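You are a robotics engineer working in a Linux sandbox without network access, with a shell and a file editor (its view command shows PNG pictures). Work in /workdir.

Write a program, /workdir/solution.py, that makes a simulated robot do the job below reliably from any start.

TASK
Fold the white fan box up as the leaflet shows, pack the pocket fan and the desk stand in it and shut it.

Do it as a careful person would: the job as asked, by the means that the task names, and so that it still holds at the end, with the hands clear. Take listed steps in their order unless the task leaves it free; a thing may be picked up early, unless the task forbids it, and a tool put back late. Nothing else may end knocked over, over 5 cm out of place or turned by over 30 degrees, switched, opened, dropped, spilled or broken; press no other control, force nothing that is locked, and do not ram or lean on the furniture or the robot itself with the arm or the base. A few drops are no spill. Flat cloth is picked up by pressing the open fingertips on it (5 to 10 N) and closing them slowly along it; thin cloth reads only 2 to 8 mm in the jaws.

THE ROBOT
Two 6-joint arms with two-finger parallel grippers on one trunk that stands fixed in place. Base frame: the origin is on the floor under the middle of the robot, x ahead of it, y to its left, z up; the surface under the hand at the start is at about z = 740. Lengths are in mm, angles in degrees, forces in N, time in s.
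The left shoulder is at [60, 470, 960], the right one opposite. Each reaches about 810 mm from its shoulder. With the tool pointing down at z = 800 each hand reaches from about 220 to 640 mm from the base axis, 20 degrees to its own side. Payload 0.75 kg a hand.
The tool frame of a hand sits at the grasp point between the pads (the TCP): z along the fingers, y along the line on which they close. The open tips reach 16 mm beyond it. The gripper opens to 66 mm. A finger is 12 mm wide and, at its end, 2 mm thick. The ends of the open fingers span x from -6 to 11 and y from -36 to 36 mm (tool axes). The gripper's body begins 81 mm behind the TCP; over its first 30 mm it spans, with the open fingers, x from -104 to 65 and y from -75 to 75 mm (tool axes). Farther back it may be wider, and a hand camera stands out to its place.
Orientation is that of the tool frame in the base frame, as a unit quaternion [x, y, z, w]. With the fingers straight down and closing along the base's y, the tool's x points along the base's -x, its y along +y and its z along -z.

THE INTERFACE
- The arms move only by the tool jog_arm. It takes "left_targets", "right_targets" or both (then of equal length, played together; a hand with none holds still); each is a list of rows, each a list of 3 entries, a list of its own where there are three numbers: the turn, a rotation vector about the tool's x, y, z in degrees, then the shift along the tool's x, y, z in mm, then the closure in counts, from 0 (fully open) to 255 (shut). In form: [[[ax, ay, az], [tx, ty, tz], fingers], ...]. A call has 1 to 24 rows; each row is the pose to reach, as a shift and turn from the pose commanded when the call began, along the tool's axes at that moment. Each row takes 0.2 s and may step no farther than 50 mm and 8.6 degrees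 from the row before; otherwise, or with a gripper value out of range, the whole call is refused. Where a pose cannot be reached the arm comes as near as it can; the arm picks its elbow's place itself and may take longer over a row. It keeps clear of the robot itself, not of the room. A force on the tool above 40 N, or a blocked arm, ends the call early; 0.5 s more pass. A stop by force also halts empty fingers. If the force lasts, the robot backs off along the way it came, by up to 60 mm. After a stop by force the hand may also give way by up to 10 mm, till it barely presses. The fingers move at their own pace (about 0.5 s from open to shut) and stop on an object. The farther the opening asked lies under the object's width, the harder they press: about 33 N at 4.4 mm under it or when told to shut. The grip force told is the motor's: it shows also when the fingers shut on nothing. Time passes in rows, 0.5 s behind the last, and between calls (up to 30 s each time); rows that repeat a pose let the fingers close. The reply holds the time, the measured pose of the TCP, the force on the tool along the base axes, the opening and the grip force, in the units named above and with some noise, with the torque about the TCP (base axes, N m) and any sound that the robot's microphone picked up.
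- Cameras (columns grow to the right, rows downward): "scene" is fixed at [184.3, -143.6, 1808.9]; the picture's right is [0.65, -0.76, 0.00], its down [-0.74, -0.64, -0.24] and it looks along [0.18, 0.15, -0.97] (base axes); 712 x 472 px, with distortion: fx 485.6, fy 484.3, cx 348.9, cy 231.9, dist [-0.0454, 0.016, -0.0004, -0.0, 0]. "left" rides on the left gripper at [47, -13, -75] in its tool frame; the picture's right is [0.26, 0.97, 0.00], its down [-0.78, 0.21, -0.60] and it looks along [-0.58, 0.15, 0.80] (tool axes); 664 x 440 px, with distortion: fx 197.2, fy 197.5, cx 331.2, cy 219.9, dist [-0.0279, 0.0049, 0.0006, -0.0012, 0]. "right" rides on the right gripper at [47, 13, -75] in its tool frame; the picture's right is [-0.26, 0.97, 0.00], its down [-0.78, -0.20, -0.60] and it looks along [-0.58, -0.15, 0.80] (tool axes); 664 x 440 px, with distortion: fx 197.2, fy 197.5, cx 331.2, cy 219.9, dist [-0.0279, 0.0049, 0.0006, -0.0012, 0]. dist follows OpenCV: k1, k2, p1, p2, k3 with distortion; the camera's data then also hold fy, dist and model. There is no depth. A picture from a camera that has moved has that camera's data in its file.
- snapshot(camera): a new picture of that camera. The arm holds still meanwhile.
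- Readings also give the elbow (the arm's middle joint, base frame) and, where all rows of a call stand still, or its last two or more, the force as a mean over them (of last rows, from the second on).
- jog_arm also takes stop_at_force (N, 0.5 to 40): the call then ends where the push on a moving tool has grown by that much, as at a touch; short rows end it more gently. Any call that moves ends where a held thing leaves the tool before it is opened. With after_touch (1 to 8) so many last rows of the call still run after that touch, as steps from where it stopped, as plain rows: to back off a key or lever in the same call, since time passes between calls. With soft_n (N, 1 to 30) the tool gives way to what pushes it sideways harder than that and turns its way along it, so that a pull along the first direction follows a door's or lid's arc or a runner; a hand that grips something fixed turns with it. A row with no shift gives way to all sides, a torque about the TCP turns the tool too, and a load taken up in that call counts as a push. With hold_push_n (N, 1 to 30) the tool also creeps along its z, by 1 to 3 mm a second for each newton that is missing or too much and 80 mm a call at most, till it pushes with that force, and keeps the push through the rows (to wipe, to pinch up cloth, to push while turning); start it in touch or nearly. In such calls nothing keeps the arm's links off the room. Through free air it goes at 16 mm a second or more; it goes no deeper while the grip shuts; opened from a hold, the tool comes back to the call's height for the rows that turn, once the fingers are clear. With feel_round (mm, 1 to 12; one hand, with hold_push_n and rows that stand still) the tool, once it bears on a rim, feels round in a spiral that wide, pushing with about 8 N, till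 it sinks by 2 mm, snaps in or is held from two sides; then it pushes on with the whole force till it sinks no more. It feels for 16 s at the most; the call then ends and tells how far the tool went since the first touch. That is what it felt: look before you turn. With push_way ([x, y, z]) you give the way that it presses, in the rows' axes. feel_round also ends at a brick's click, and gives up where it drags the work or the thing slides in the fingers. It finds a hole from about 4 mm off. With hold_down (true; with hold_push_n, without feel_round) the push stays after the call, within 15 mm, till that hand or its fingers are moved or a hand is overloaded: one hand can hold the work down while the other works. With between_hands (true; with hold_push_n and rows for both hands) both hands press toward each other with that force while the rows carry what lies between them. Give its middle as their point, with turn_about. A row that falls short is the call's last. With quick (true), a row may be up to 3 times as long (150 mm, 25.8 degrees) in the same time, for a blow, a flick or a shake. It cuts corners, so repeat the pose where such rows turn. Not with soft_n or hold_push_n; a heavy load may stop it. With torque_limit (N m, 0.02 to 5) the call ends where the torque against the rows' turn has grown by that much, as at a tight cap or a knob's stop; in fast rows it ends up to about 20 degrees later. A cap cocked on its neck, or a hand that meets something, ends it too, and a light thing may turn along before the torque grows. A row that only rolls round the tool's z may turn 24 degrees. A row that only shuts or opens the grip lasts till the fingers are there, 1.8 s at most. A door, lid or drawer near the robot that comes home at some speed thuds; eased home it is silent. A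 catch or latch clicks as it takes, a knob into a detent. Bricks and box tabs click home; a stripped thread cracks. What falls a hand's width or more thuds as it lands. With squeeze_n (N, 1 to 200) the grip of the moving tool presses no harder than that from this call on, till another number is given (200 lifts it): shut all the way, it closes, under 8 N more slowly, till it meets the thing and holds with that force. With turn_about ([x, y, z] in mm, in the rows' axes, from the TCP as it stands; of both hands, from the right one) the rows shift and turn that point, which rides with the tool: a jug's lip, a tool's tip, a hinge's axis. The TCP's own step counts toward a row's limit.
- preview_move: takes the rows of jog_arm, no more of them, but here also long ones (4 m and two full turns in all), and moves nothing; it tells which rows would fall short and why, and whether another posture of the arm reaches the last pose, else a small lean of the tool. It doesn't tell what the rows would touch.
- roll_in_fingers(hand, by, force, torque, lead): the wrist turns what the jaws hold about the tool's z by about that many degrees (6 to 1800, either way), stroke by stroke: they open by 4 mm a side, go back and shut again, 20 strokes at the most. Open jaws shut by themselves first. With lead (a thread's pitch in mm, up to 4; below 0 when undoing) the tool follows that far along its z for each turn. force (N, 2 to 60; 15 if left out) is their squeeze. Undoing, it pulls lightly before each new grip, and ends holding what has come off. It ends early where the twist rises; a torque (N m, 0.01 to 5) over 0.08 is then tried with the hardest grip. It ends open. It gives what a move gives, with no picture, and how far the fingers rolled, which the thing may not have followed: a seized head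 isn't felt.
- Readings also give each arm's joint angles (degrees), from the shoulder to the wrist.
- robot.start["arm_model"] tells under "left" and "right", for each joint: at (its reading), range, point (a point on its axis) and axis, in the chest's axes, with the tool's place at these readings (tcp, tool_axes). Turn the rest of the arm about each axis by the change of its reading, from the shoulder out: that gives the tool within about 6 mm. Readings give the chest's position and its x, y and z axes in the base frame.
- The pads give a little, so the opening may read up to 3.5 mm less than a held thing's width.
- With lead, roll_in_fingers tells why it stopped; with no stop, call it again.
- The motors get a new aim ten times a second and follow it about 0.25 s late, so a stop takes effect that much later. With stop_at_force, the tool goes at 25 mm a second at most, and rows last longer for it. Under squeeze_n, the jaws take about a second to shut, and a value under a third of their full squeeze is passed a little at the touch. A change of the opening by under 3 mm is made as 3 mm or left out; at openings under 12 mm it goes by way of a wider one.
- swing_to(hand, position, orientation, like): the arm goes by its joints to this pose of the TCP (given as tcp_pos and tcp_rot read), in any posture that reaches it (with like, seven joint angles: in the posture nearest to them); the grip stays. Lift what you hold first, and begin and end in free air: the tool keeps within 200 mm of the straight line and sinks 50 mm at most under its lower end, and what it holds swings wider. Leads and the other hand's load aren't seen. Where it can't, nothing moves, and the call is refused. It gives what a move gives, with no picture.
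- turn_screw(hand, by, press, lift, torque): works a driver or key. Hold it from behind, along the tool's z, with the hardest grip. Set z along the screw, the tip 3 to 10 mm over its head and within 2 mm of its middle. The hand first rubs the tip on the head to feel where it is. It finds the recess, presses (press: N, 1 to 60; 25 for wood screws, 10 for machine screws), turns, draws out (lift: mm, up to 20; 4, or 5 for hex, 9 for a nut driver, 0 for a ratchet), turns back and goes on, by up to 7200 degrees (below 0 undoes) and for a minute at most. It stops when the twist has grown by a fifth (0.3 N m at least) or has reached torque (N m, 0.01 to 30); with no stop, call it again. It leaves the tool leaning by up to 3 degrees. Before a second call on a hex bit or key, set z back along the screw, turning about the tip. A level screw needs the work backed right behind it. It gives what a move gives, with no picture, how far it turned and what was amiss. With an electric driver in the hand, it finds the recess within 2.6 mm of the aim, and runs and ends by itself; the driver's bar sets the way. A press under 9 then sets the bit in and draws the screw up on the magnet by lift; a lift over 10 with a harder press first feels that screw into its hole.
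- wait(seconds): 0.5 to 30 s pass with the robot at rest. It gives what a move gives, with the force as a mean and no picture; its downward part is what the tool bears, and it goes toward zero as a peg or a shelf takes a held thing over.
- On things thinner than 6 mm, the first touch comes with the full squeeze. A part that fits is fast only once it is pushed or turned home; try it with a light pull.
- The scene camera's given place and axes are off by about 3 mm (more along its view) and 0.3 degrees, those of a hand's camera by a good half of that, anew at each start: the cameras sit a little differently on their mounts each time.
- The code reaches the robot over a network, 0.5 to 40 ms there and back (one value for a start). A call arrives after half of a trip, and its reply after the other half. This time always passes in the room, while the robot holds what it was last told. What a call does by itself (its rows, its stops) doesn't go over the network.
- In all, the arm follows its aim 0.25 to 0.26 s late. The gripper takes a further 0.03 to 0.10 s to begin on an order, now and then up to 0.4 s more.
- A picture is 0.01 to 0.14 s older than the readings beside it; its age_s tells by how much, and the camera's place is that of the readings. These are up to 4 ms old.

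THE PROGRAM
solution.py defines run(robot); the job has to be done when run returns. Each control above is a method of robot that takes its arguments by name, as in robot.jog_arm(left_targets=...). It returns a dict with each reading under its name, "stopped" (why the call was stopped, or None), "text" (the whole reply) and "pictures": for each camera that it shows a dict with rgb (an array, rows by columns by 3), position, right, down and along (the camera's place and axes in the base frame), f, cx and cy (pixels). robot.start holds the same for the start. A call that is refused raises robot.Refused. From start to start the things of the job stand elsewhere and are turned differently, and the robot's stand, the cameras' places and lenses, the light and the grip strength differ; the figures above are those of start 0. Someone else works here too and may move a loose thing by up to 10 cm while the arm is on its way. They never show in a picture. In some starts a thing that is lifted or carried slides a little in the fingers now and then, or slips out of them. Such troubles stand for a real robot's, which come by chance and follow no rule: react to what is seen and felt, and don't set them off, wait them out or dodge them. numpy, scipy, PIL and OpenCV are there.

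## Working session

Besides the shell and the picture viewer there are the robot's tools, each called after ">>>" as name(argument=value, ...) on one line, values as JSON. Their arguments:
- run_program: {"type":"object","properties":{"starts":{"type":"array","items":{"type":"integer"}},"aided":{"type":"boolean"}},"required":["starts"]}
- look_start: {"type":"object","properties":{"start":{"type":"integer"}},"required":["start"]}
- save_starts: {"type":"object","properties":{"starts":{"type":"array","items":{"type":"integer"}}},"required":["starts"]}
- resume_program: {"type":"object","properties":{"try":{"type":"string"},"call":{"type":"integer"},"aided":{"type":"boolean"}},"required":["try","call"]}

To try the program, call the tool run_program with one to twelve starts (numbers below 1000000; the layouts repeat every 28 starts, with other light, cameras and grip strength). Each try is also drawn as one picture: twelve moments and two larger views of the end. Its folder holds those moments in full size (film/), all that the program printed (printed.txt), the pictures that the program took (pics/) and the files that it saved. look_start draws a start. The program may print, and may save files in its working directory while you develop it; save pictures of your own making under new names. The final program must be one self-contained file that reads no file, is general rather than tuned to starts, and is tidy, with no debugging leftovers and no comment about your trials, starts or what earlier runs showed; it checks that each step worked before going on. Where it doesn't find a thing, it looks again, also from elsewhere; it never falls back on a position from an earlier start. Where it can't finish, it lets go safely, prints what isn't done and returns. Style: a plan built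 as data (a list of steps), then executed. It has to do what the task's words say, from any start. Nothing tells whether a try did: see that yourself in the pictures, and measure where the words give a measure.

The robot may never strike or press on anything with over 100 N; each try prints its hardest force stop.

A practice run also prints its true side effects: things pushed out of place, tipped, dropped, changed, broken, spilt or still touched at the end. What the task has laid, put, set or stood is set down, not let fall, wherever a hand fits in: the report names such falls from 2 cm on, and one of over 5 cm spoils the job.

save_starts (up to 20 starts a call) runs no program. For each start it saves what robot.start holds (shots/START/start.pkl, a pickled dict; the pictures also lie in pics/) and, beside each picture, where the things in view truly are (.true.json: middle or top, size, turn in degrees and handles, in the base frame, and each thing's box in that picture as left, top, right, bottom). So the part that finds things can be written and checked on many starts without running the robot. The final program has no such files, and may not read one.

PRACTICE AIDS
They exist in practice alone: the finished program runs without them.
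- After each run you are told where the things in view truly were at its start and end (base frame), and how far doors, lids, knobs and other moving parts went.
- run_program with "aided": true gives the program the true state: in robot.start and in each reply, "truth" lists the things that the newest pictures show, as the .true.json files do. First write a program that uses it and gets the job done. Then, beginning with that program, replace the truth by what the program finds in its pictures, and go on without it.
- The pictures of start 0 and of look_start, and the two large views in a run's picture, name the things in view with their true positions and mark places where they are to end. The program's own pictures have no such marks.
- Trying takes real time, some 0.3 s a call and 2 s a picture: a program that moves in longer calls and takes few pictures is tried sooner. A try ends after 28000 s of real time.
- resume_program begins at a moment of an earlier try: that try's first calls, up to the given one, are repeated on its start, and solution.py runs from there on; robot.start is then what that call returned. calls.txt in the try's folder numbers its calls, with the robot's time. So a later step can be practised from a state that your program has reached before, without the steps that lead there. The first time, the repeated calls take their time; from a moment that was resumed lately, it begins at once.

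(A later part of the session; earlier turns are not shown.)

```bash
cd /workdir; cat src/p3*.py; cat dev/harness.py; cat dev/newlib.py; ls runs | tail -30
```

```text
# ---------------------------------------------------------------- pictures

def camera_pose(picture):
    axes = np.array([picture['right'], picture['down'], picture['along']]).T
    return pose(picture['position'], Rotation.from_matrix(axes).as_matrix())


def sample(image, pixels, order=1):
    return map_coordinates(image, [pixels[..., 1], pixels[..., 0]], order=order, mode='nearest')


def colour_cast(picture):
    """The colour of the brightest things in a picture, which are white ones as a rule."""
    pixels = picture['rgb'][::3, ::3].reshape(-1, 3) + 8.
    low, high = np.percentile(pixels[:, 2], [93, 98])
    white = np.median(pixels[(pixels[:, 2] >= low) & (pixels[:, 2] <= high)], 0)
    return white / white[1]


class View:
    """A picture with the pose of its camera, its colours and the rims of the white faces in it."""

    def __init__(self, camera, picture, eye, cast):
        self.camera, self.picture, self.eye, self.focal = camera, picture, eye, picture['f']
        image = cv2.GaussianBlur(((picture['rgb'] + 8.) / cast).astype(np.float32), (0, 0), .8)
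        red, green, blue = cv2.split(image)
        warmth = np.log(red / blue)
        wood = green[(np.abs(warmth - .42) < .1) & (green > 50)]
        light = green / (np.median(wood) if len(wood) > 1000 else 115)
        purple = np.clip(8 * np.minimum(np.log(blue / green) - .06, np.log(red / green) + .02), 0, 1) * (light > .25)
        grille = cv2.getStructuringElement(cv2.MORPH_ELLIPSE, (5, 5) if camera == 'scene' else (13, 13))
        purple = cv2.morphologyEx(purple.astype(np.float32), cv2.MORPH_CLOSE, grille)
        self.dark = (light < .55) | ((light < .72) & (warmth < .15))
        self.colours = {'purple': purple, 'not purple': (1 - purple) * ~self.dark,
                        'white': np.clip((.3 - warmth) * 5, 0, 1) * (light > .9) * (1 - purple),
                        'wood': np.clip((warmth - .1) * 5, 0, 1) * (light > .3)}
        self.find_edges(red, blue, warmth, light)

    def find_edges(self, red, blue, warmth, light):
        slope = np.dstack([cv2.Sobel(blue, cv2.CV_32F, 1, 0), cv2.Sobel(blue, cv2.CV_32F, 0, 1)]) / 8
        steepness = np.linalg.norm(slope, axis=2)
        rows, columns = np.nonzero((steepness > 4) & (light > .45))
        pixels, normals = np.c_[columns, rows].astype(float), -normed(slope[rows, columns])
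        before, here, after = (sample(steepness, pixels + d * normals) for d in (-1, 0, 1))
        crest = (here >= before) & (here > after)
        pixels += normals * (.5 * (before - after) / np.minimum(before - 2 * here + after, -1e-6))[:, None]
        pixels, normals = pixels[crest], normals[crest]

        def beside(image, d):
            return sample(image, pixels + d * normals)

        white = (np.abs(beside(warmth, -2) - .08) < .2) & (beside(light, -2) > .7)
        brown = (beside(warmth, 1.3) > beside(warmth, -2) + .04) & (beside(red, 1.3) > .25 * beside(red, -2))
        table = (beside(warmth, 3.5) > beside(warmth, -3) + .15) & (beside(blue, -3) > 1.25 * beside(blue, 3.5))
        edges = np.c_[pixels, normals]
        self.edges, self.trees = {False: edges[white & brown], True: edges[white & brown & table]}, {}

    def project(self, points):
        """Pixels of points in the camera's frame."""
        p = self.picture
        x, y = (points[..., i] / np.maximum(points[..., 2], 1e-3) for i in (0, 1))
        k1, k2, p1, p2, k3 = p['dist']
        r = np.minimum(x * x + y * y, 6)
        s = 1 + r * (k1 + r * (k2 + r * k3))
        return np.stack([p['f'] * (x * s + 2 * p1 * x * y + p2 * (r + 2 * x * x)) + p['cx'],
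                         p['fy'] * (y * s + p1 * (r + 2 * y * y) + 2 * p2 * x * y) + p['cy']], -1)

    def cells(self, points):
        """Rows and columns of points in the camera's frame, and whether the picture holds them."""
        pixels = np.round(np.clip(self.project(points), -1, 9999)).astype(int)
        height, width = self.dark.shape
        shown = (points[..., 2] > 10) & (pixels >= 4).all(-1) & (pixels < (width - 4, height - 4)).all(-1)
        return pixels[..., 1] * shown, pixels[..., 0] * shown, shown

    def match(self, eye, frames, reach, panels=np.full(len(BLANK.names), True)):
        """Pairs the card's rims with the nearest like edges; eye is the camera's pose in the box frame."""
        points, across, panel, bare = BLANK.white_rims(frames, eye[:3, 3], self.focal, panels)
        local = apply(inv(eye), points)
        rows, columns, shown = self.cells(local)
        coarse = reach > 6
        keep = shown & ~self.dark[rows, columns] & (bare | (not coarse))
        points, across, panel, local = points[keep], across[keep] @ eye[:3, :3], panel[keep], local[keep]
        pixels = self.project(local)
        along = normed(self.project(local + np.cross(across, normed(local))) - pixels)
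        normals = np.c_[along[:, 1], -along[:, 0]]
        normals *= np.sign((normals * (self.project(local + across) - pixels)).sum(1))[:, None]
        edges = np.r_[self.edges[coarse], [[-1e4, 0, 0, 0]]]
        if reach not in self.trees:
            self.trees[reach] = cKDTree(edges * (1, 1, 1.5 * reach, 1.5 * reach))
        distance, nearest = self.trees[reach].query(np.c_[pixels, 1.5 * reach * normals])
        miss = ((pixels - edges[nearest, :2]) * normals).sum(1)
        found = distance < 1.3 * reach
        return points, local, panel, normals, np.where(found, miss, 0), found


Fit = namedtuple('Fit', 'box folds eyes knowledge sought found share')


def fit_card(views, box, folds, box_doubt, fold_doubt, eye_doubt, reaches=(12, 7, 4, 4, 2.5, 2.5)):
    """Fits the box's place, its folds and a small error of each camera to the edges in the views.

    The doubts are standard deviations about the values given.
    """
    hinges = BLANK.hinges
    doubt = np.r_[box_doubt, [fold_doubt.get(name, 1e-3) for name in hinges], np.concatenate(eye_doubt)]
    x, shared = np.zeros(len(doubt)), 3 + len(hinges)

    def state():
        return (box @ level(*x[:3], z=0), {name: folds[name] + d for name, d in zip(hinges, x[3:])},
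                [view.eye @ twist(d) for view, d in zip(views, x[shared:].reshape(-1, 6))])

    for reach in np.repeat(reaches, 2):
        now, angles, eyes = state()
        frames = BLANK.frames(angles)
        axes = np.array([F[:3, :3] @ np.r_[BLANK.panels[name].axis, 0] for name, F in zip(hinges, frames[1:])])
        pivots = np.array([apply(F, np.r_[BLANK.panels[name].point, HALF]) for name, F in zip(hinges, frames[1:])])
        knowledge, pull, found_all = np.zeros((len(x), len(x))), x / doubt ** 2, []
        for i, (view, eye) in enumerate(zip(views, eyes)):
            eye = inv(now) @ eye
            points, local, panel, normals, miss, found = view.match(eye, frames, reach)
            sideways = np.c_[normals, -(normals * local[:, :2]).sum(1) / local[:, 2]] * view.focal / local[:, 2:]
            slope = sideways @ eye[:3, :3].T
            J = np.zeros((len(points), len(x)))
            J[:, :3] = np.c_[slope[:, :2], np.radians(np.cross(points, slope)[:, 2])]
            swings = np.cross(axes, points[:, None] - pivots)
            J[:, 3:shared] = np.radians((swings * slope[:, None]).sum(2)) * BLANK.carried[panel]
            J[:, shared + 6 * i:shared + 6 * i + 6] = -np.c_[sideways, np.radians(np.cross(local, sideways))]
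            weight = found / (1 + (4 * miss / reach) ** 2) * min(1, (4 / reach) ** 2)
            knowledge += J.T @ (J * weight[:, None])
            pull += J.T @ (weight * miss)
            found_all.append(found)
        x -= np.linalg.solve(knowledge + np.diag(doubt ** -2), pull)
    found = np.concatenate(found_all)
    return Fit(*state(), knowledge, len(found), found.sum(), found.sum() / max(len(found), 1))


def read_card(views, box, folds, bounds, fixed=()):
    """The box's place and folds; the hinges in bounds are tried at all angles up to their bound."""
    changed = list(bounds)
    eye_doubt = [(1.5, 1.5, 2, .15, .15, .15) if view.camera == 'scene' else (.7, .7, .7, .15, .15, .15) for view in views]
    fold_doubt = {name: 3 for name in BLANK.hinges if (folds[name] or name in changed) and name not in fixed}
    fit = fit_card(views, box, folds, (10, 10, 4), fold_doubt, eye_doubt)
    if not changed:
        return fit

    def agreement(angles, hinge, others):
        """How well the panels on a hinge show, less those on the other hinges."""
        own = np.array([BLANK.hangs_on(name, hinge) and not any(BLANK.hangs_on(name, other) for other in others)
                        for name in BLANK.names])
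        frames, total = BLANK.frames(angles), -sum(abs(angles[name] - folds[name]) for name in changed) / 12
        for view, eye in zip(views, fit.eyes):
            miss, found = view.match(inv(fit.box) @ eye, frames, 2.5, own)[4:]
            total += (found * np.exp(-(miss / 1.6) ** 2 / 2) - .3).sum()
        return total

    def likely(angles, hinge):
        trials = [{**angles, hinge: angle} for angle in span(-40 if hinge in EARS else 0, bounds[hinge], 2)]
        scores = np.array([agreement(trial, hinge, changed[changed.index(hinge) + 1:]) for trial in trials])
        return [trials[k] for k in np.argsort(-scores) if scores[k] == scores[max(k - 3, 0):k + 4].max()]

    readings = likely(fit.folds, changed[0])[:3]
    for hinge in changed[1:]:
        readings = [likely(angles, hinge)[0] for angles in readings]
    best = max(readings, key=lambda angles: agreement(angles, changed[0], []))
    return fit_card(views, fit.box, best, (5, 5, 2), fold_doubt, eye_doubt, (4, 4, 2.5, 2.5))


def search(views, colours, inside, around, places):
    """The place (x, y, yaw) where the inside points show the first colour and those around the second."""
    points, best = np.r_[inside, around], (-np.inf, None)
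    for yaw in np.unique(places[:, 2]):
        here = places[places[:, 2] == yaw]
        turned = apply(level(0, 0, yaw), points)
        for chunk in np.array_split(here, 1 + len(here) * len(points) // 100000):
            has, lacks = np.zeros((2, len(chunk), len(points)))
            for view in views:
                rows, columns, shown = view.cells(apply(inv(view.eye), turned + chunk[:, None] * (1, 1, 0)))
                has += view.colours[colours[0]][rows, columns] * shown
                lacks += view.colours[colours[1]][rows, columns] * shown
            evidence = (has - lacks) / np.maximum(has + lacks, 1)
            parts = np.array([evidence[:, :len(inside)].mean(1), -evidence[:, len(inside):].mean(1)])
            score = .5 * (parts.min(0) + parts.mean(0))
            if score.max() > best[0]:
                best = score.max(), chunk[score.argmax()]
    return best


def search_box(views, folds):
    places = grid(span(220, 580, 14), span(-260, 260, 14), span(-60, 60, 6))
    return level(*search(views, ('white', 'wood'), *BLANK.footprint(folds), places)[1])


def find_thing(views, name, places):
    """The place of the fan or the stand, and how well it shows (1 at best)."""
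    thing = THINGS[name]

    def ring(grow, heights):
        return np.array([(x, y, z) for x, y in thing.outline(grow) for z in heights])

    score, place = search(views, thing.colours, ring(-6, [thing.height]), ring(14, [thing.height / 2]), places)
    heights = (2, thing.height - 2)
    for step in (3, 1):
        shifts = span(-3, 3, 1) * step
        near = place + grid(shifts, shifts, shifts if len(thing.turns) > 1 else [0])
        place = search(views, thing.colours, ring(-1 - step, heights), ring(1 + step, heights), near)[1]
    return score, place


FINGER_OUTLINE = np.array([[13.3, 13.8, -10], [8.35, .55, 16.95], [-1.5, .1, 15.75], [-10.85, 2.65, -10]])


def fit_mount(views, mount):
    """Corrects a hand camera's place on its gripper by the outline of the open fingers in its pictures."""
    grey = cv2.GaussianBlur(np.mean([view.picture['rgb'].mean(2) for view in views], 0), (0, 0), .7)
    points, ways = [], []
    for sign in (1, -1):
        corners = (FINGER_OUTLINE + (0, 33, 0)) * (1, sign, 1)
        for a, b, margin, count in zip(corners, corners[1:], (.06, .22, .06), (12, 5, 12)):
            points += [a + t * (b - a) for t in np.linspace(margin, 1 - margin, count)]
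            ways += [sign * (b - a)] * count

    def pixels_at(shift, ahead=0):
        return views[0].project(apply(inv(pose(shift) @ mount), np.array(points) + ahead * np.array(ways)))

    shift = np.zeros(3)
    for reach in (9, 4, 2.5):
        pixels, steps = pixels_at(shift), span(-reach, reach, .25)
        along = normed(pixels_at(shift, .01) - pixels)
        normals = np.c_[-along[:, 1], along[:, 0]]
        rise = np.gradient(sample(grey, pixels[:, None] + steps[:, None] * normals[:, None], 3), axis=1)
        edges, clear = pixels + steps[rise.argmax(1), None] * normals, rise.max(1) > 1.2
        shift = least_squares(lambda s: np.r_[((pixels_at(s) - edges) * normals).sum(1)[clear] / .3, s / 2],
                              shift, loss='cauchy').x
    return pose(shift) @ mount


"""Dev wrapper: runs src/p*.py with logging, saved states and pictures."""
import sys,os,traceback;sys.path.insert(0,'/workdir/dev')
from newlib import *
class Proxy:
    def __init__(s,robot,n=0):
        s.robot=robot;s.start=robot.start;s.Refused=robot.Refused;s.n=n;s.out=open('out.txt','a',buffering=1);s.job=None;s.truth={};s.seen={};s.log=[];s.tags=[]
        s.note(robot.start)
    def say(s,*a):print(s.n,*a,file=s.out)
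    def note(s,r):
        for t in r.get('truth') or []:s.truth[t['name']]=t
    def __getattr__(s,k):
        def f(**a):
            try:r=getattr(s.robot,k)(**a)
            except s.Refused as e:s.say('!! refused',k,str(e)[:200]);raise
            s.n+=1;s.note(r);s.last=r
            for l in r['text'].split('\n'):
                if not l.startswith(('left_','right_','time','chest','left joints','right joints','taken','stops so')) and l.strip():s.say('>>',l[:200])
            return r
        return f
    def tline(s):
        tr=list(s.truth.values());o=[];b=s.truth.get('white fan box')
        if not b:return ''
        o.append('| %d,%d,%d,%d'%(*b['centre'],truth_of(tr,'white fan box')[2])+(f" tilt{b['tilt']}" if b['tilt'] else ''))
        for n,a in truth_folds(tr).items():
            if abs(a-s.seen.get(n,0))>=1.5:o.append(f'{short(n)}={a:.0f}');s.seen[n]=a
        for n in('pocket fan','desk stand'):
            if n in s.truth:
                c=np.array(s.truth[n]['centre'])
                if np.abs(c-s.seen.get(n,0)).max()>3:o.append(f"{n.split()[1]}@{c.astype(int)}{s.truth[n]['yaw']:.0f}"+(f" tilt{s.truth[n]['tilt']}" if s.truth[n]['tilt'] else ''));s.seen[n]=c
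        return ' '.join(o)
def instrument(m,P):
    f=lambda x,p=0:','.join(f'{v:.{p}f}' for v in x)
    def where():
        st=[x for x in traceback.extract_stack() if '/src/p' in x.filename and x.filename.split('/')[-1][1] in '567' and x.name not in('go','press','<lambda>','<listcomp>')]
        return f'{st[-1].name}:{st[-1].lineno}' if st else ''
    call=m.Hands.call
    def call2(s,control,**a):
        r=call(s,control,**a)
        if control!='snapshot':
            I=m.inv(s.box);hs=[h for h in m.HANDS if h+'_targets' in a or a.get('hand')==h]
            P.say('.',where(),*[f"{h[0]}:{f((I@s.arms[h].tip())[:3,3],1)} e{f(-I[:3,:3]@s.arms[h].lag(),1)} w{s.arms[h].width:.0f} p{f(I[:3,:3]@s.arms[h].push)} F{f(I[:3,:3]@r[h+'_ft_force'])}" for h in hs],P.tline())
        return r
    m.Hands.call=call2
    snap=m.Job.snap
    def snap2(s,c):
        v=snap(s,c);p=dict(v.picture);p['rgb']=cv2.imencode('.png',p['rgb'])[1]
        os.makedirs('shots',exist_ok=True)
        pickle.dump(dict(n=P.n,cam=c,pic=p,eye=v.eye,cast=np.median(s.casts[c],0),box=s.box,folds=dict(s.folds),truth=list(P.truth.values()),where=where(),angles={h:a.angles for h,a in s.arms.items()},places=dict(s.places)),open(f'shots/{P.n:04d}.pkl','wb'))
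        return v
    m.Job.snap=snap2
    def fits(name):
        g=getattr(m,name)
        def h(*a,**k):
            r=g(*a,**k);P.fit=r;return r
        setattr(m,name,h)
    fits('fit_card')
    def wrap(name):
        g=getattr(m.Job,name)
        def h(s,*a,**k):
            B=s.box
            try:return g(s,*a,**k)
            finally:
                tr=list(P.truth.values());tb=truth_of(tr,'white fan box');tf=truth_folds(tr);ch=list(a[0]) if name=='survey' and a else ['back','lid','flap'] if name=='watch' else []
                P.say(name,a[0] if name!='survey' else '',f(m.place_of(s.box),1),'d',f(m.place_of(m.inv(B)@s.box),1),f'n{P.fit.found} s{P.fit.share:.2f}','err '+f(m.place_of(s.box)-tb,1) if tb is not None else '',
                      *([f"{short(n)}{'*'*(n in ch)}={v:.0f}"+(f'/{tf[n]:.0f}' if n in tf else '') for n,v in s.folds.items() if n in ch or abs(v-tf.get(n,v))>3] if name!='glance' else []))
        setattr(m.Job,name,h)
    wrap('survey');wrap('glance');wrap('watch')
    ft=m.find_thing
    def ft2(v,n,p):
        r=ft(v,n,p);t=truth_of(list(P.truth.values()),{'fan':'pocket fan','stand':'desk stand'}[n]);P.say('find',n,len(v),f'{r[0]:.2f}',f(r[1]),'' if t is None else 'true '+f(t));return r
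    m.find_thing=ft2
    cal=m.Job.calibrate
    def cal2(s,x):
        r=cal(s,x);P.say('cal',r,*[f(a.offsets,1) for a in s.arms.values()]);return r
    m.Job.calibrate=cal2
    ti=m.Trouble.__init__
    def ti2(s,*a):
        ti(s,*a)
        if not any(x.name=='reaches' for x in traceback.extract_stack()):P.say('!! trouble',where(),*a)
    m.Trouble.__init__=ti2
def main(robot,resume=None,first=0,last=99,exp=None):
    m=load();n=0
    os.system('cat /workdir/src/p*.py > program.py')
    if resume:
        here=os.path.basename(os.getcwd());k=here.split('_start')[-1] if '_start' in here else ''
        fs=[f for r in resume.split() for f in glob.glob(f'/workdir/runs/{r}*/state{first}.pkl')]
        sts=[pickle.load(open(f,'rb')) for f in fs]
        near=lambda st:sum(np.abs(st['job']['arms'][h].angles-np.array(robot.start[h+'_joint angles'])[m.JOINTS]).sum() for h in m.HANDS)
        st=min(sts,key=near);n=st['n'];assert near(st)<3,near(st)
    P=Proxy(robot,n);instrument(m,P)
    if resume:job=m.Job.__new__(m.Job);job.__dict__.update(st['job']);job.robot=P;job.__dict__.setdefault('seen',dict(job.folds));P.truth={**st['truth'],**P.truth}
    else:job=m.Job(P)
    def keep(k):pickle.dump(dict(n=P.n,truth=P.truth,job={a:b for a,b in job.__dict__.items() if a!='robot'}),open(f'state{k}.pkl','wb'))
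    try:
        if exp:return exp(m,job,P)
        for k,step in list(enumerate(m.PLAN))[first:last+1]:
            keep(k);P.say(f'== {k} {step.what}');amiss=m.carry_out(job,step)
            if amiss:P.say('!! FAILED',amiss);break
        else:keep(k+1);P.say('== DONE')
        if last==99:m.let_go(job)
    except Exception:P.say('!! CRASH',traceback.format_exc()[-900:])
import sys,glob,pickle,json,time
import numpy as np,cv2
np.set_printoptions(precision=1,suppress=True,linewidth=200)
def load(parts='1234567'):
    import types
    m=types.ModuleType('job');sys.modules['job']=m
    for f in sorted(glob.glob('/workdir/src/p*.py')):
        if f.split('/')[-1][1] in parts:exec(compile(open(f).read(),f,'exec'),m.__dict__)
    return m
TRUTH={'front wall':'front','wall top':'rim','inner wall':'inner','back wall':'back','lid':'lid','lid flap':'flap'}
for a,b in(('left','far'),('right','near')):
    TRUTH.update({a+' side':b+' side',a+' front ear':b+' front ear',a+' back ear':b+' back ear',a+' lid wing':b+' wing'})
def truth_folds(tr):return {TRUTH[t['name'][14:]]:t['now'] for t in tr or [] if t['name'][14:] in TRUTH and 'now' in t}
def truth_of(tr,n):
    t=[t for t in tr or [] if t['name']==n]
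    return np.array([*t[0]['centre'][:2],(t[0]['yaw']+(180 if 'box' in n else 0)+180)%360-180]) if t else None
def short(n):
    w=n.split()
    return n if len(w)==1 else w[0][0].upper()+''.join(x[0] for x in w[1:])
def sheet(ims,out='/tmp/m.png',cols=3):
    h=max(i.shape[0] for i in ims);w=max(i.shape[1] for i in ims);W=np.zeros((h*((len(ims)+cols-1)//cols),w*cols,3),np.uint8)
    for k,i in enumerate(ims):W[h*(k//cols):h*(k//cols)+i.shape[0],w*(k%cols):w*(k%cols)+i.shape[1]]=i
    cv2.imwrite(out,W[...,::-1])
def overlay(m,v,eye,box,folds,S=2,size=(640,400),edges=True,tag=''):
    im=cv2.resize(v.picture['rgb'],None,fx=S,fy=S,interpolation=cv2.INTER_CUBIC)
    if edges:
        for p in v.edges[False]:
            y,x=int(p[1]*S+S/2),int(p[0]*S+S/2)
            if 0<=y<im.shape[0] and 0<=x<im.shape[1]:im[y,x]=(0,0,255)
    pts,loc,pan,n,miss,found=v.match(m.inv(box)@eye,m.BLANK.frames(folds),2.5);px=v.project(loc)
    for p,f in zip(px,found):cv2.circle(im,(int(p[0]*S+S/2),int(p[1]*S+S/2)),1,(0,200,0) if f else(255,0,0),-1)
    c=(px.max(0)+px.min(0))/2*S if len(px) else np.array(im.shape[1::-1])/2
    im=cv2.getRectSubPix(im,size,tuple(map(float,c)))
    if v.camera!='scene':im=im[::-1,::-1].copy()
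    cv2.putText(im,tag,(4,14),0,.5,(255,255,0));return im
081_start21
082_start21
083_start21
084_start21
085_start16
085_start22
085_start3
085_start5
086_start3
087_start0
087_start1
087_start16
087_start22
087_start5
088_start3
089_start22
090_start22
091_start22
092_start22
093_start10
093_start14
093_start2
093_start4
093_start6
093_start7
094_start4
095_start6
096_start6
097_start4
098_start6
```

```bash
cd /workdir; dev/s 098; W=260 dev/w 098_start6 395 425; W=260 dev/w 098_start6 455 466
```

```text
## 098_start6 FAIL 10@286 11@326 12@349 13@371
   [13] 406 !! trouble press_tabs_home:350 the tabs did not click home
   [13] 464 !! trouble roll_front:318 stopped in row 1 (left hand): the force on the tool passed its limit at 42 N (the readings are from after the stop); the commanded pose is n
   [13] 500 !! trouble roll_front:318 stopped in row 1 (left hand): the force on the tool passed its limit at 40 N (the readings are from after the stop); the commanded pose is n
   [13] 541 !! trouble press_tabs_home:350 the tabs did not click home
   [13] 546 !! FAILED the tabs did not click home
## runs/098_start6
395 press_tabs_home:341 r:-31.4,-6.5,77.9 e-2.4,0.8,-2.1 w6 p0,0,0 F-0,-0,-6 |406,41,-6
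396 press_tabs_home:342 r:-71.6,-9.7,93.0 e-1.6,0.3,-2.0 w66 p0,0,0 F3,8,-4 |406,41,-6 tilt1
397 glance right 405.5,42.9,-6.8 d 1.4,11.7,0.1 n57 s0.55 err -0.5,1.9,-0.8
398 press_tabs_home:344 r:-68.7,59.0,77.7 e1.3,-0.5,1.7 w42 p0,0,0 F-2,-11,1 |406,41,-6 tilt1
399 press_tabs_home:345 r:-71.6,62.1,61.3 e-1.6,2.6,2.3 w0 p0,0,0 F-2,-2,5 | 405,41,743,-6 tilt1
400 press_tabs_home:348 l:23.4,55.2,11.4 e-3.4,-1.3,0.4 w8 p0,0,-8 F5,-6,-0 r:-75.9,62.2,56.2 e-5.9,2.7,-2.8 w0 p0,0,-10 F1,5,11 |403,39,-5
401 press_tabs_home:348 l:23.1,55.9,11.0 e-3.6,-0.6,0.0 w8 p0,0,-16 F0,-1,5 r:-76.2,62.5,55.7 e-6.1,3.0,-3.3 w0 p0,0,-18 F1,7,22 |403,39,-5
402 press_tabs_home:348 l:23.2,55.9,10.8 e-3.5,-0.6,-0.2 w8 p0,0,-21 F5,-6,12 r:-76.2,62.3,55.3 e-6.2,2.8,-3.7 w0 p0,0,-24 F3,12,27 |403,39,-5
403 press_tabs_home:348 l:23.1,55.8,10.9 e-3.6,-0.8,-0.1 w8 p0,0,-25 F1,-2,16 r:-76.4,62.2,55.3 e-6.4,2.7,-3.7 w0 p0,0,-27 F0,3,26 |403,39,-5
404 press_tabs_home:348 l:23.2,55.9,10.8 e-3.5,-0.6,-0.2 w8 p0,0,-27 F6,-5,19 r:-76.3,62.3,55.3 e-6.3,2.8,-3.7 w0 p0,0,-29 F3,12,31 |403,39,-5
405 press_tabs_home:348 l:23.2,55.8,10.8 e-3.5,-0.7,-0.2 w8 p0,0,-27 F5,-5,18 r:-76.3,62.3,55.2 e-6.3,2.8,-3.8 w0 p0,0,-29 F2,13,30 |403,39,-5 inner=120 rim=60
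406 press_tabs_home:348 l:23.2,55.8,10.8 e-3.5,-0.7,-0.2 w8 p0,0,-27 F5,-5,19 r:-76.3,62.2,55.2 e-6.3,2.7,-3.8 w0 p0,0,-29 F2,13,31 |403,39,-5
406 !! trouble press_tabs_home:350 the tabs did not click home
407 let_go:45 l:31.4,61.9,15.2 e4.6,5.4,4.3 w66 p0,0,0 F5,-2,-2 r:-69.0,65.0,69.1 e1.0,5.5,10.1 w65 p0,0,0 F-0,-1,8 |397,45,1 inner=87 rim=46 front=86
408 let_go:45 l:19.6,53.4,90.9 e-0.2,-0.4,0.3 w66 p0,0,0 F1,-0,-5 r:-97.4,28.4,114.0 e1.5,0.0,-1.9 w66 p0,0,0 F2,12,-4 |390,26,6 inner=73 rim=34 front=52 Nfe=87
409 let_go:45 l:19.2,53.7,170.8 e-0.5,-0.1,0.8 w66 p0,0,0 F1,-1,-5 r:-97.2,27.6,169.2 e1.8,-0.8,-0.8 w66 p0,0,0 F1,6,-3 |390,26,6
410 let_go:50 l:-137.7,342.5,226.2 e-157.5,288.7,56.2 w66 p0,0,0 F6,-2,1 |390,26,6
411 let_go:50 r:-41.0,-451.0,226.6 e58.0,-479.4,56.6 w66 p0,0,0 F5,2,2 |390,26,6
412 survey:83 l:-1.3,109.7,168.9 e-1.3,-0.3,-1.1 w66 p0,0,0 F-7,3,-0 r:-0.4,-111.6,169.8 e-0.4,-1.6,-0.2 w66 p0,0,0 F-6,-6,-1 |390,26,6
415 survey  386.7,24.3,6.2 d -16.5,-20.8,13.1 n694 s0.90 err -3.3,-1.7,0.2 front*=52/52 rim*=58/34 inner*=48/73 Nbe=97/90
416 slide:26 l:-3.8,3.4,113.6 e-4.3,-1.7,-0.0 w66 p0,0,0 F-7,10,-1 r:-10.3,-188.6,114.1 e0.3,1.5,0.4 w66 p0,0,0 F1,0,3 |390,26,6
417 glance left 385.4,26.4,6.2 d -1.0,2.3,-0.1 n163 s0.94 err -4.6,0.4,0.2
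418 slide:28 l:-0.2,3.7,30.5 e-0.8,-1.4,1.8 w20 p0,0,0 F0,-2,3 r:-9.3,-190.9,30.7 e1.4,-0.8,2.1 w20 p0,0,0 F1,1,2 |390,26,6
419 slide:29 l:-1.4,5.4,2.5 e-1.9,0.3,-1.2 w20 p0,0,-10 F3,-5,17 r:-9.7,-191.3,2.7 e1.0,-1.2,-1.0 w20 p0,0,-10 F3,1,12 |390,26,6
420 slide:36 l:3.9,4.0,2.7 e-8.5,-3.8,-0.9 w19 p8,2,-10 F-12,7,14 r:-45.3,-182.4,2.9 e1.1,-3.6,-0.7 w21 p-7,3,-10 F10,0,4 |390,26,6
421 slide:38 l:-5.9,-0.3,2.8 e-7.2,-5.9,-0.9 w19 p0,0,-10 F-5,2,16 r:-11.6,-192.9,2.9 e2.0,-3.5,-0.8 w20 p0,0,-10 F3,2,4 |390,26,6
422 slide:39 l:1.5,5.6,110.9 e0.3,0.0,0.9 w20 p0,0,0 F1,-2,-5 r:-13.9,-188.9,109.8 e-0.3,0.5,-0.2 w20 p0,0,0 F-0,0,-5 |391,26,5
423 survey:83 l:2.5,110.5,172.9 e2.5,0.5,2.9 w66 p0,0,0 F10,-4,-2 r:1.4,-111.0,170.1 e1.4,-1.0,0.1 w66 p0,0,0 F-6,-6,-0 |391,26,5
## runs/098_start6
455 lay_inner_over:293 l:33.6,163.0,67.5 e0.1,0.0,1.4 w66 p0,0,0 F1,-1,3 |392,27,5
456 lay_inner_over:294 l:33.5,96.6,65.4 e0.0,1.1,-0.4 w66 p0,-0,-1 F-6,8,2 |392,27,5
457 lay_inner_over:294 l:33.9,80.2,58.6 e0.4,1.3,-0.7 w66 p-0,-1,-2 F-7,9,4 |392,27,5 inner=79 rim=36 front=61 Nfe=90
458 lay_inner_over:294 l:34.0,68.5,49.5 e0.6,1.2,0.2 w66 p-0,-0,-3 F-6,8,5 |392,27,5 inner=83 front=73 Nfe=98 Ffe=95 Ns=91 Fs=91
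459 lay_inner_over:294 l:35.1,60.6,45.4 e1.7,0.8,4.2 w65 p-0,0,-3 F-7,9,13 |392,27,5 front=75 Ffe=92
460 lay_inner_over:294 l:35.7,58.3,44.3 e2.2,-0.1,4.4 w65 p-1,1,-6 F-5,8,13 |392,27,5 inner=86
461 roll_front:318 l:35.2,53.1,43.7 e1.8,-0.4,10.0 w47 p-0,3,-5 F-10,10,20 r:-29.6,-9.2,4.8 e0.4,-1.1,-1.0 w6 p0,-2,-19 F-1,-1,23 |392,27,5 inner=96 rim=26 front=77 Ffe=89 Fs=89
462 roll_front:318 l:35.7,52.0,42.0 e2.2,-4.7,14.3 w44 p-1,5,-8 F-1,-1,25 r:-29.5,-9.0,4.5 e0.5,-0.9,-1.4 w6 p-0,-3,-19 F-2,-2,24 |392,27,5 inner=109 rim=15 front=80
463 roll_front:318 l:35.7,51.2,40.2 e2.2,-8.0,16.1 w42 p-1,11,-12 F5,-13,30 r:-29.4,-9.0,4.4 e0.6,-0.9,-1.5 w6 p-0,-6,-18 F2,3,24 |392,27,5 inner=114 rim=10 front=82
464 >> stopped in row 1 (left hand): the force on the tool passed its limit at 42 N (the readings are from after the stop); the commanded pose is now the measured one
464 roll_front:318 l:35.5,51.8,39.7 e2.0,-9.5,18.6 w46 p-2,17,-13 F-4,5,2 r:-29.1,-8.7,5.4 e0.9,-0.6,-0.5 w6 p-0,-9,-18 F2,1,-0 |392,29,5 inner=95 rim=31 Nfe=94
464 !! trouble roll_front:318 stopped in row 1 (left hand): the force on the tool passed its limit at 42 N (the readings are from after the stop); the commanded pose is now the measured one
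465 let_go:45 l:36.1,52.2,39.6 e0.6,0.5,-0.2 w66 p0,0,0 F-1,1,-0 r:-29.0,-8.9,5.4 e0.1,-0.2,-0.0 w6 p0,0,0 F1,1,0 |393,18,4 inner=73 front=56 Nfe=87 Ns=86
466 let_go:45 l:25.7,53.5,117.3 e-1.1,0.2,-1.9 w66 p0,0,0 F1,-1,-5 r:-31.3,-58.4,65.2 e-2.0,-0.6,-3.4 w6 p0,0,0 F7,6,-5 |393,16,4 front=52
```

```bash
cd /workdir; for r in 087_start0 087_start1 093_start10 093_start14 093_start2 093_start7 097_start4; do echo "# $r"; grep -h -E "press_tabs_home|click|glance right" runs/$r/out.txt | awk '/press_tabs/{f=1} f' | head -8 | sed -E 's/ \. / /; s/press_tabs_home/pt/; s/\| ([0-9]+),([-0-9]+),74[123],/|\1,\2,/' | cut -c1-170 | tail -7; done
```

```text
# 087_start0
429 pt:339 r:-65.3,-10.6,90.7 e-0.3,-0.6,-4.3 w66 p0,0,0 F-3,-9,1 |400,42,-6
430 glance right 397.6,44.0,-6.2 d -2.6,7.9,0.1 n86 s0.77 err -2.4,2.0,-0.2
431 pt:341 r:-63.4,57.3,71.5 e1.7,-2.2,-4.5 w42 p0,0,0 F-3,-13,2 |402,44,-6
432 pt:342 r:-67.5,59.5,58.2 e-2.5,0.1,-0.8 w10 p0,0,0 F-3,-12,7 |402,45,-7 tilt1 inner=120 rim=60
433 pt:345 l:33.3,64.0,11.8 e1.7,6.3,-0.4 w8 p0,0,-8 F9,-5,2 r:-69.5,59.9,55.6 e-4.4,0.4,-3.4 w0 p0,0,-10 F0,2,16 |402,46,-7 tilt1
434 pt:345 l:33.3,64.2,11.6 e1.7,6.5,-0.6 w8 p0,0,-16 F6,-3,9 r:-69.2,60.2,55.4 e-4.2,0.7,-3.6 w0 p0,0,-18 F1,8,27 |402,46,-7 tilt1
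435 >> heard: click, click
# 087_start1
388 pt:339 r:-66.6,-8.6,95.5 e-1.5,1.4,0.5 w66 p0,0,0 F-3,-8,2 |397,37,-6
389 glance right 399.2,41.0,-6.2 d 1.1,10.8,1.0 n63 s0.77 err 2.2,4.0,-0.2
390 pt:341 r:-65.0,61.7,77.8 e0.0,2.2,1.8 w30 p0,0,0 F-2,-8,2 |399,41,-7 inner=120 rim=59
391 pt:342 r:-67.1,61.6,60.8 e-2.1,2.1,1.8 w0 p0,0,0 F-1,-2,4 |400,43,-7
392 pt:345 l:33.6,60.1,13.4 e4.3,6.1,-0.1 w8 p0,0,-8 F4,-2,3 r:-67.7,61.8,60.1 e-2.7,2.3,1.1 w0 p0,0,-10 F-0,4,16 |400,43,-7
393 pt:345 l:33.7,60.1,13.3 e4.3,6.1,-0.2 w8 p0,0,-16 F5,-3,9 r:-67.9,61.8,59.9 e-2.8,2.3,0.9 w0 p0,0,-18 F-3,-10,25 |400,43,-7 inner=118 rim=61
394 >> heard: click, click
# 093_start10
399 pt:342 r:-65.4,-7.4,96.6 e-0.3,2.6,1.5 w66 p0,0,0 F-2,-9,2 |404,34,-9
400 glance right 407.5,37.5,-9.5 d 0.9,8.3,-0.4 n89 s0.89 err 3.5,3.5,-0.5
401 pt:344 r:-65.6,62.8,78.5 e-0.6,3.3,2.5 w38 p0,0,0 F-1,-4,2 |406,37,-9
402 pt:345 r:-67.6,61.3,60.9 e-2.6,1.8,1.9 w4 p0,0,0 F-3,-6,4 |406,38,-10
403 pt:348 l:29.2,62.9,13.7 e1.7,5.3,-0.5 w8 p0,0,-8 F5,-2,1 r:-68.4,61.5,58.9 e-3.4,2.0,-0.1 w0 p0,0,-10 F2,9,15 |406,38,-9
404 pt:348 l:29.4,62.8,13.5 e1.9,5.2,-0.8 w8 p0,0,-16 F7,-5,11 r:-68.2,61.5,58.7 e-3.2,2.0,-0.3 w0 p0,0,-18 F-2,-6,20 |406,38,-9 rim=60
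405 pt:348 l:29.4,62.9,13.3 e1.9,5.2,-1.0 w8 p0,0,-21 F5,-2,13 r:-68.3,61.5,58.5 e-3.3,2.1,-0.5 w0 p0,0,-24 F-1,5,29 |406,38,-9 rim=62 inner=118
# 093_start14
396 pt:342 r:-65.5,-9.8,95.2 e-0.5,0.2,0.1 w66 p0,0,0 F-2,-10,1 |405,42,-7
397 glance right 410.7,40.8,-8.1 d 2.2,6.8,-0.5 n85 s0.77 err 5.7,-1.2,-1.1
398 pt:344 r:-64.3,58.0,76.4 e0.7,-1.4,0.5 w36 p0,0,0 F-3,-14,1 |407,46,-7
399 pt:345 r:-66.5,60.8,59.2 e-1.5,1.4,0.2 w0 p0,0,0 F-1,-3,4 |407,47,-8
400 pt:348 l:32.1,62.5,14.4 e4.3,5.3,-0.0 w8 p0,0,-8 F7,-5,8 r:-66.5,60.7,58.6 e-1.5,1.2,-0.4 w0 p0,0,-10 F-2,-5,14 |407,46,-8 rim=60 inner=120
401 pt:348 l:32.1,62.7,13.6 e4.2,5.5,-0.7 w9 p0,0,-16 F8,-5,12 r:-66.5,60.4,58.0 e-1.5,0.9,-1.0 w0 p0,0,-18 F-0,-1,23 |407,46,-8 rim=66 inner=114
402 >> heard: click, click
# 093_start2
402 pt:342 r:-66.1,-9.8,92.8 e-1.0,0.2,-2.2 w66 p0,0,0 F-2,-10,1 |405,30,-8
403 glance right 407.3,32.7,-8.7 d 1.5,5.3,0.1 n85 s0.91 err 2.3,2.7,-0.7
404 pt:344 r:-38.6,51.0,80.7 e26.5,-8.5,4.7 w31 p0,0,0 F-0,-9,8 |420,51,-10 rim=60 inner=120
405 pt:345 r:-68.8,61.6,59.1 e-3.8,2.1,0.1 w4 p0,0,0 F-1,3,6 |401,33,-11
406 pt:348 l:26.3,62.5,13.8 e-1.3,2.0,-0.3 w8 p0,0,-8 F-3,3,-0 r:-66.7,60.7,57.4 e-1.7,1.2,-1.6 w0 p0,0,-10 F-2,-6,13 |402,34,-11
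407 pt:348 l:26.4,62.6,13.6 e-1.1,2.0,-0.5 w8 p0,0,-16 F3,-3,8 r:-66.5,60.9,57.1 e-1.5,1.4,-1.9 w0 p0,0,-18 F1,8,24 |402,34,-11
408 pt:348 l:26.4,62.5,12.9 e-1.2,1.9,-1.2 w9 p0,0,-21 F3,-1,14 r:-66.7,60.5,56.5 e-1.7,1.0,-2.5 w0 p0,0,-24 F-2,-4,27 |402,34,-11 rim=67 inner=113
# 093_start7
444 pt:342 r:-66.7,-8.6,93.9 e-1.6,1.4,-1.1 w66 p0,0,0 F-2,-9,1 |405,41,-6
445 glance right 406.8,38.8,-7.8 d -0.4,8.0,0.3 n73 s0.81 err 1.8,-2.2,-1.8
446 pt:344 r:-64.5,59.7,76.4 e0.5,0.2,0.4 w34 p0,0,0 F-2,-8,1 |406,43,-7 tilt1
447 pt:345 r:-66.7,60.9,58.7 e-1.7,1.4,-0.3 w0 p0,0,0 F0,1,4 |406,43,-7 tilt1
448 pt:348 l:30.9,61.8,12.4 e1.8,4.0,0.4 w9 p0,0,-8 F2,-1,2 r:-67.1,60.5,57.2 e-2.1,1.0,-1.8 w0 p0,0,-10 F-1,-5,15 |405,44,-7 rim=60 inner=119
449 pt:348 l:31.0,62.0,12.4 e1.9,4.1,0.4 w9 p0,0,-16 F6,-3,9 r:-66.9,60.6,57.0 e-1.9,1.1,-2.0 w0 p0,0,-18 F-0,-3,23 |405,44,-7
450 pt:348 l:30.9,61.8,10.7 e1.8,4.0,-1.3 w9 p0,0,-21 F6,-2,14 r:-66.9,59.9,55.9 e-1.9,0.4,-3.1 w0 p0,0,-24 F-0,-5,25 |405,44,-7 rim=73 inner=108
# 097_start4
375 pt:342 r:-70.6,-10.1,92.8 e-0.6,-0.1,-2.2 w66 p0,0,0 F1,4,-0 |411,35,-6
376 glance right 406.5,35.0,-7.2 d 0.7,6.4,0.6 n58 s0.59 err -4.5,0.0,-1.2
377 pt:344 r:-67.9,60.0,76.7 e2.1,0.5,0.7 w12 p0,0,0 F-2,-9,2 |411,36,-7
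378 pt:345 r:-68.9,59.8,60.5 e1.1,0.3,1.5 w0 p0,0,0 F-1,0,4 |411,36,-7
379 pt:348 l:29.1,60.7,13.5 e0.0,2.0,-0.2 w9 p0,0,-8 F4,-2,2 r:-69.8,60.1,58.7 e0.2,0.6,-0.3 w0 p0,0,-10 F1,1,14 |411,37,-6 inner=120 rim=60 Ns=88
380 pt:348 l:29.1,60.7,12.8 e0.0,2.0,-0.9 w9 p0,0,-16 F-0,0,7 r:-69.7,59.9,58.1 e0.4,0.4,-0.9 w0 p0,0,-18 F0,3,24 |411,37,-6 inner=115 rim=64
381 pt:348 l:29.2,60.9,11.8 e0.1,2.2,-1.9 w9 p0,0,-21 F6,-4,10 r:-69.9,59.3,57.0 e0.2,-0.2,-2.0 w0 p0,0,-24 F2,8,26 |411,37,-6 inner=106 rim=75
```

```bash
cd /workdir; W=210 dev/w 097_start4 586 616; grep -h "watch" runs/08[5-9]*/out.txt runs/09*/out.txt | cut -c1-150
```

```text
## runs/097_start4
586 hold:12 l:-9.3,63.6,54.4 e0.7,3.0,-4.3 w30 p0,0,-20 F0,2,20 |411,32,10
587 hold_rim:472 l:-9.3,63.6,54.3 e0.7,3.0,-4.4 w30 p0,-2,-20 F-4,5,20 |411,32,10
588 tip_lid_over:528 r:-11.2,-215.9,48.2 e-1.2,0.1,0.4 w50 p0,0,0 F-6,-0,3 |411,32,10
589 tip_lid_over:529 r:-8.8,-64.3,116.5 e1.2,-1.7,2.1 w50 p-0,2,-0 F-6,-6,2 |411,32,10 lid=6 back=90
590 tip_lid_over:530 r:-9.1,-58.8,116.3 e0.9,0.6,2.1 w50 p-0,5,-1 F-7,-6,2 |411,32,10 lid=10
591 tip_lid_over:530 r:-6.8,-52.7,112.4 e3.2,-4.0,0.1 w50 p-0,5,-2 F-6,-6,2 |411,32,10 lid=15
592 tip_lid_over:530 r:-8.5,-41.5,106.9 e1.6,-3.0,-1.7 w50 p-1,6,-3 F-5,-7,4 |411,32,10 lid=26
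593 tip_lid_over:530 r:-8.8,-32.8,101.9 e1.2,-3.4,-1.4 w50 p-2,6,-3 F-7,-8,4 |411,32,10 lid=35
594 tip_lid_over:530 r:-8.9,-25.8,96.3 e1.2,-3.5,-1.1 w50 p-2,7,-4 F-5,-7,6 |411,32,10 lid=44
595 tip_lid_over:530 r:-8.7,-19.9,89.5 e1.4,-3.7,-1.0 w50 p-2,7,-4 F-5,-6,5 |411,32,10 lid=55
596 tip_lid_over:531 l:-9.1,63.3,54.2 e0.9,2.7,-4.5 w30 p0,0,-18 F-1,3,18 r:-8.9,-18.8,87.6 e1.1,-2.7,-2.8 w50 p-0,1,-6 F-5,-5,6 |411,32,10 lid=57
597 tip_lid_over:532 l:-6.8,111.3,145.7 e3.2,1.3,0.7 w30 p0,0,0 F-0,-1,-6 |411,31,10
599 watch left 409.5,29.7,10.3 d 2.4,-3.0,0.7 n257 s0.82 err -1.5,-1.3,0.3 back*=95/90 lid*=54/58 flap*=50/54 Nfe=83/90
600 tuck_flap:550 l:-5.5,107.2,97.0 e1.4,0.3,0.9 w40 p0,0,0 F-4,5,2 |411,31,10
601 tuck_flap:551 l:-4.2,96.4,93.9 e2.7,0.5,0.8 w40 p0,0,0 F-3,4,2 |411,31,10
602 lead:546 l:-5.8,93.9,82.3 e1.1,-1.1,2.0 w40 p0,-6,-2 F-0,2,4 r:-12.4,-14.2,83.6 e-0.8,0.1,-2.2 w50 p-0,6,-6 F-4,-3,4 |411,31,10 lid=62 flap=57
603 lead:546 l:-5.4,89.4,75.7 e1.5,-1.6,2.1 w40 p0,-6,-2 F-4,6,4 r:-12.5,-14.1,83.1 e-0.9,0.1,-2.7 w50 p-0,6,-5 F-5,-5,4 |411,31,10 flap=68
604 lead:546 l:-5.5,85.0,68.7 e1.4,-0.9,1.0 w40 p0,-5,-3 F-4,6,3 r:-12.8,-13.9,82.5 e-1.2,0.4,-3.3 w50 p-0,6,-4 F-5,-4,3 |411,31,10 lid=65 flap=77
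605 lead:546 l:-4.9,78.7,63.2 e2.0,-1.2,0.5 w40 p0,-5,-3 F-4,6,3 r:-12.2,-12.1,83.9 e-0.7,2.2,-1.9 w50 p-0,6,-3 F-1,-2,2 |413,26,11 lid=68 flap=79 back=88
606 lead:546 l:-4.9,72.9,58.7 e2.0,-0.1,-0.2 w40 p0,-5,-3 F-3,6,4 r:-12.4,-11.8,84.0 e-0.8,2.5,-1.8 w50 p-0,5,-3 F0,-2,1 |415,21,11 lid=71
607 lead:546 l:-3.6,66.9,56.0 e3.3,1.3,-0.3 w40 p0,-5,-3 F-5,8,3 r:-10.9,-13.3,84.0 e0.7,0.9,-1.8 w50 p-0,4,-2 F-5,-3,2 |417,17,12 lid=73 flap=81 back=86
608 lead:546 l:-3.5,66.3,56.1 e3.4,0.7,-0.3 w39 p0,-5,-3 F-1,6,3 r:-10.8,-13.4,84.1 e0.7,0.8,-1.7 w50 p-0,4,-2 F-4,-3,2 |417,17,12
609 lead:546 l:-3.0,65.4,55.8 e3.9,-1.3,5.2 w40 p0,-6,-2 F-0,4,11 r:-10.0,-13.5,84.1 e1.5,-0.9,0.6 w50 p-0,6,-7 F-3,-5,9 |417,17,12
610 lead:546 l:-2.2,64.5,55.6 e4.6,-3.2,13.6 w39 p0,-6,-3 F-6,15,23 r:-9.7,-13.3,83.9 e1.9,-3.1,4.2 w50 p-0,6,-7 F-9,-12,15 |417,17,12 flap=83
611 lead:546 l:0.3,64.8,55.0 e7.2,-3.2,16.8 w40 p0,-5,-5 F-6,16,27 r:-7.2,-12.8,84.0 e4.3,-4.6,8.2 w50 p-0,6,-9 F-12,-16,22 |420,17,11
612 lead:546 l:0.4,64.6,55.0 e7.3,-3.3,16.9 w39 p0,-6,-2 F-7,18,25 r:-7.2,-12.6,84.1 e4.3,-5.2,10.0 w50 p-0,5,-8 F-14,-17,22 |420,17,11 lid=72
613 >> stopped in row 1 (right hand): the force on the tool passed its limit at 40 N (the readings are from after the stop); the commanded pose is now the measured one
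613 lead:546 l:2.0,67.2,52.7 e8.9,-0.5,14.6 w40 p0,-5,-5 F-1,1,1 r:-6.0,-12.0,84.3 e5.5,-5.4,12.0 w50 p-0,7,-12 F2,1,2 |421,16,11 back=88
613 !! trouble lead:546 stopped in row 1 (right hand): the force on the tool passed its limit at 40 N (the readings are from after the stop); the commanded pose is now the measured one
614 let_go:45 l:5.8,69.1,52.9 e3.8,1.9,0.2 w65 p0,0,0 F1,2,-0 r:-1.2,-17.2,84.4 e4.8,-5.2,0.1 w66 p0,0,0 F2,-1,2 |425,10,10 lid=74 flap=77 back=86
615 let_go:45 l:-7.8,102.1,120.5 e-1.7,-1.8,0.2 w66 p0,0,0 F5,-6,-4 r:-6.8,-50.5,105.4 e0.1,-0.7,-4.6 w66 p0,0,0 F9,5,-4 |422,6,11 lid=57 flap=55 back=79 Nbe=90 Fbe=90
616 let_go:45 l:-6.6,102.1,170.9 e-0.6,-1.7,0.9 w66 p0,0,0 F0,-2,-5 r:-6.6,-50.9,164.3 e0.3,-1.2,-5.7 w66 p0,0,0 F0,1,-5 |421,10,9 lid=50 back=64
759 watch left 404.5,27.9,10.4 d 0.0,-0.0,0.2 n313 s0.92 err -1.5,4.9,0.4 lid*=56/56 flap*=45/44 Nfe=86/90
770 watch left 400.3,38.9,9.6 d -2.1,11.6,-0.8 n173 s0.68 err -3.7,14.9,0.6 back*=61/86 lid*=86/79 flap*=107/46 Fbe=97/90 Nfe=86/90 Nbe=96/90
779 watch left 398.2,44.4,9.7 d -1.1,5.7,0.1 n161 s0.47 err -3.8,18.4,0.7 back=61/90 lid*=82/86 flap*=97/27 Fbe=97/90 Nfe=86/90 Nbe=96/90
759 watch left 404.1,27.1,10.3 d -0.6,-0.5,-0.0 n306 s0.90 err -1.9,4.1,0.3 back*=91/91 lid*=47/47 flap*=45/44 Nfe=86/90
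771 watch left 405.5,27.9,10.0 d 1.6,0.6,-0.3 n182 s0.71 err -5.5,5.9,1.0 back*=85/84 lid*=61/63 flap*=101/84 Fbe=97/93 Nfe=86/90 Nbe=96/91
759 watch left 405.7,27.9,10.3 d 1.5,0.1,-0.0 n309 s0.89 err -0.3,4.9,0.3 back*=90/90 lid*=59/59 flap*=44/44 Fbe=97/93 Nfe=86/90 Nbe=96/92
779 watch left 404.6,29.2,11.2 d -0.8,1.5,0.9 n298 s0.78 err -0.4,5.2,1.2 back*=86/87 lid*=91/89 flap*=98/90 Fbe=97/90 Nfe=86/90 Nbe=96/90
626 watch left 400.8,32.8,9.5 d 0.5,1.3,-0.1 n216 s0.75 err 3.8,-1.2,0.5 back*=90/90 lid*=59/58 flap*=58/57 Ffe=86/90 Fw=103/99 Nfe=86/90
646 watch left 400.4,36.3,10.1 d 0.3,3.5,0.6 n221 s0.76 err 4.4,-1.7,0.1 back*=91/87 lid*=85/88 flap*=65/90 Ffe=86/90 Fw=103/99 Nfe=86/90
664 watch left 401.2,33.3,10.3 d -0.0,1.6,0.1 n242 s0.78 err 1.2,-1.7,-0.7 back*=90/90 lid*=56/56 flap*=55/54 Ffe=83/90 Nfe=84/90
684 watch left 401.3,36.5,10.7 d 0.7,3.2,0.5 n339 s0.84 err 1.3,-2.5,-1.3 back*=86/88 lid*=91/90 flap*=72/89 Ffe=83/90 Fbe=94/90 Nfe=84/90
599 watch left 409.5,29.7,10.3 d 2.4,-3.0,0.7 n257 s0.82 err -1.5,-1.3,0.3 back*=95/90 lid*=54/58 flap*=50/54 Nfe=83/90
651 watch left 399.1,29.4,7.0 d 2.4,-0.5,-0.6 n294 s0.79 err -2.9,-1.6,0.0 back*=90/86 lid*=61/65 flap*=52/54 Fbe=95/90 Fw=102/99 Nfe=84/90 Nbe=94/90
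671 watch left 398.9,26.3,8.0 d -0.5,-3.0,1.0 n339 s0.74 err -2.1,-1.7,-0.0 back*=95/87 lid*=76/84 flap*=84/93 Fbe=95/90 Fw=102/98 Nfe=84/90 Nbe=94/90
```

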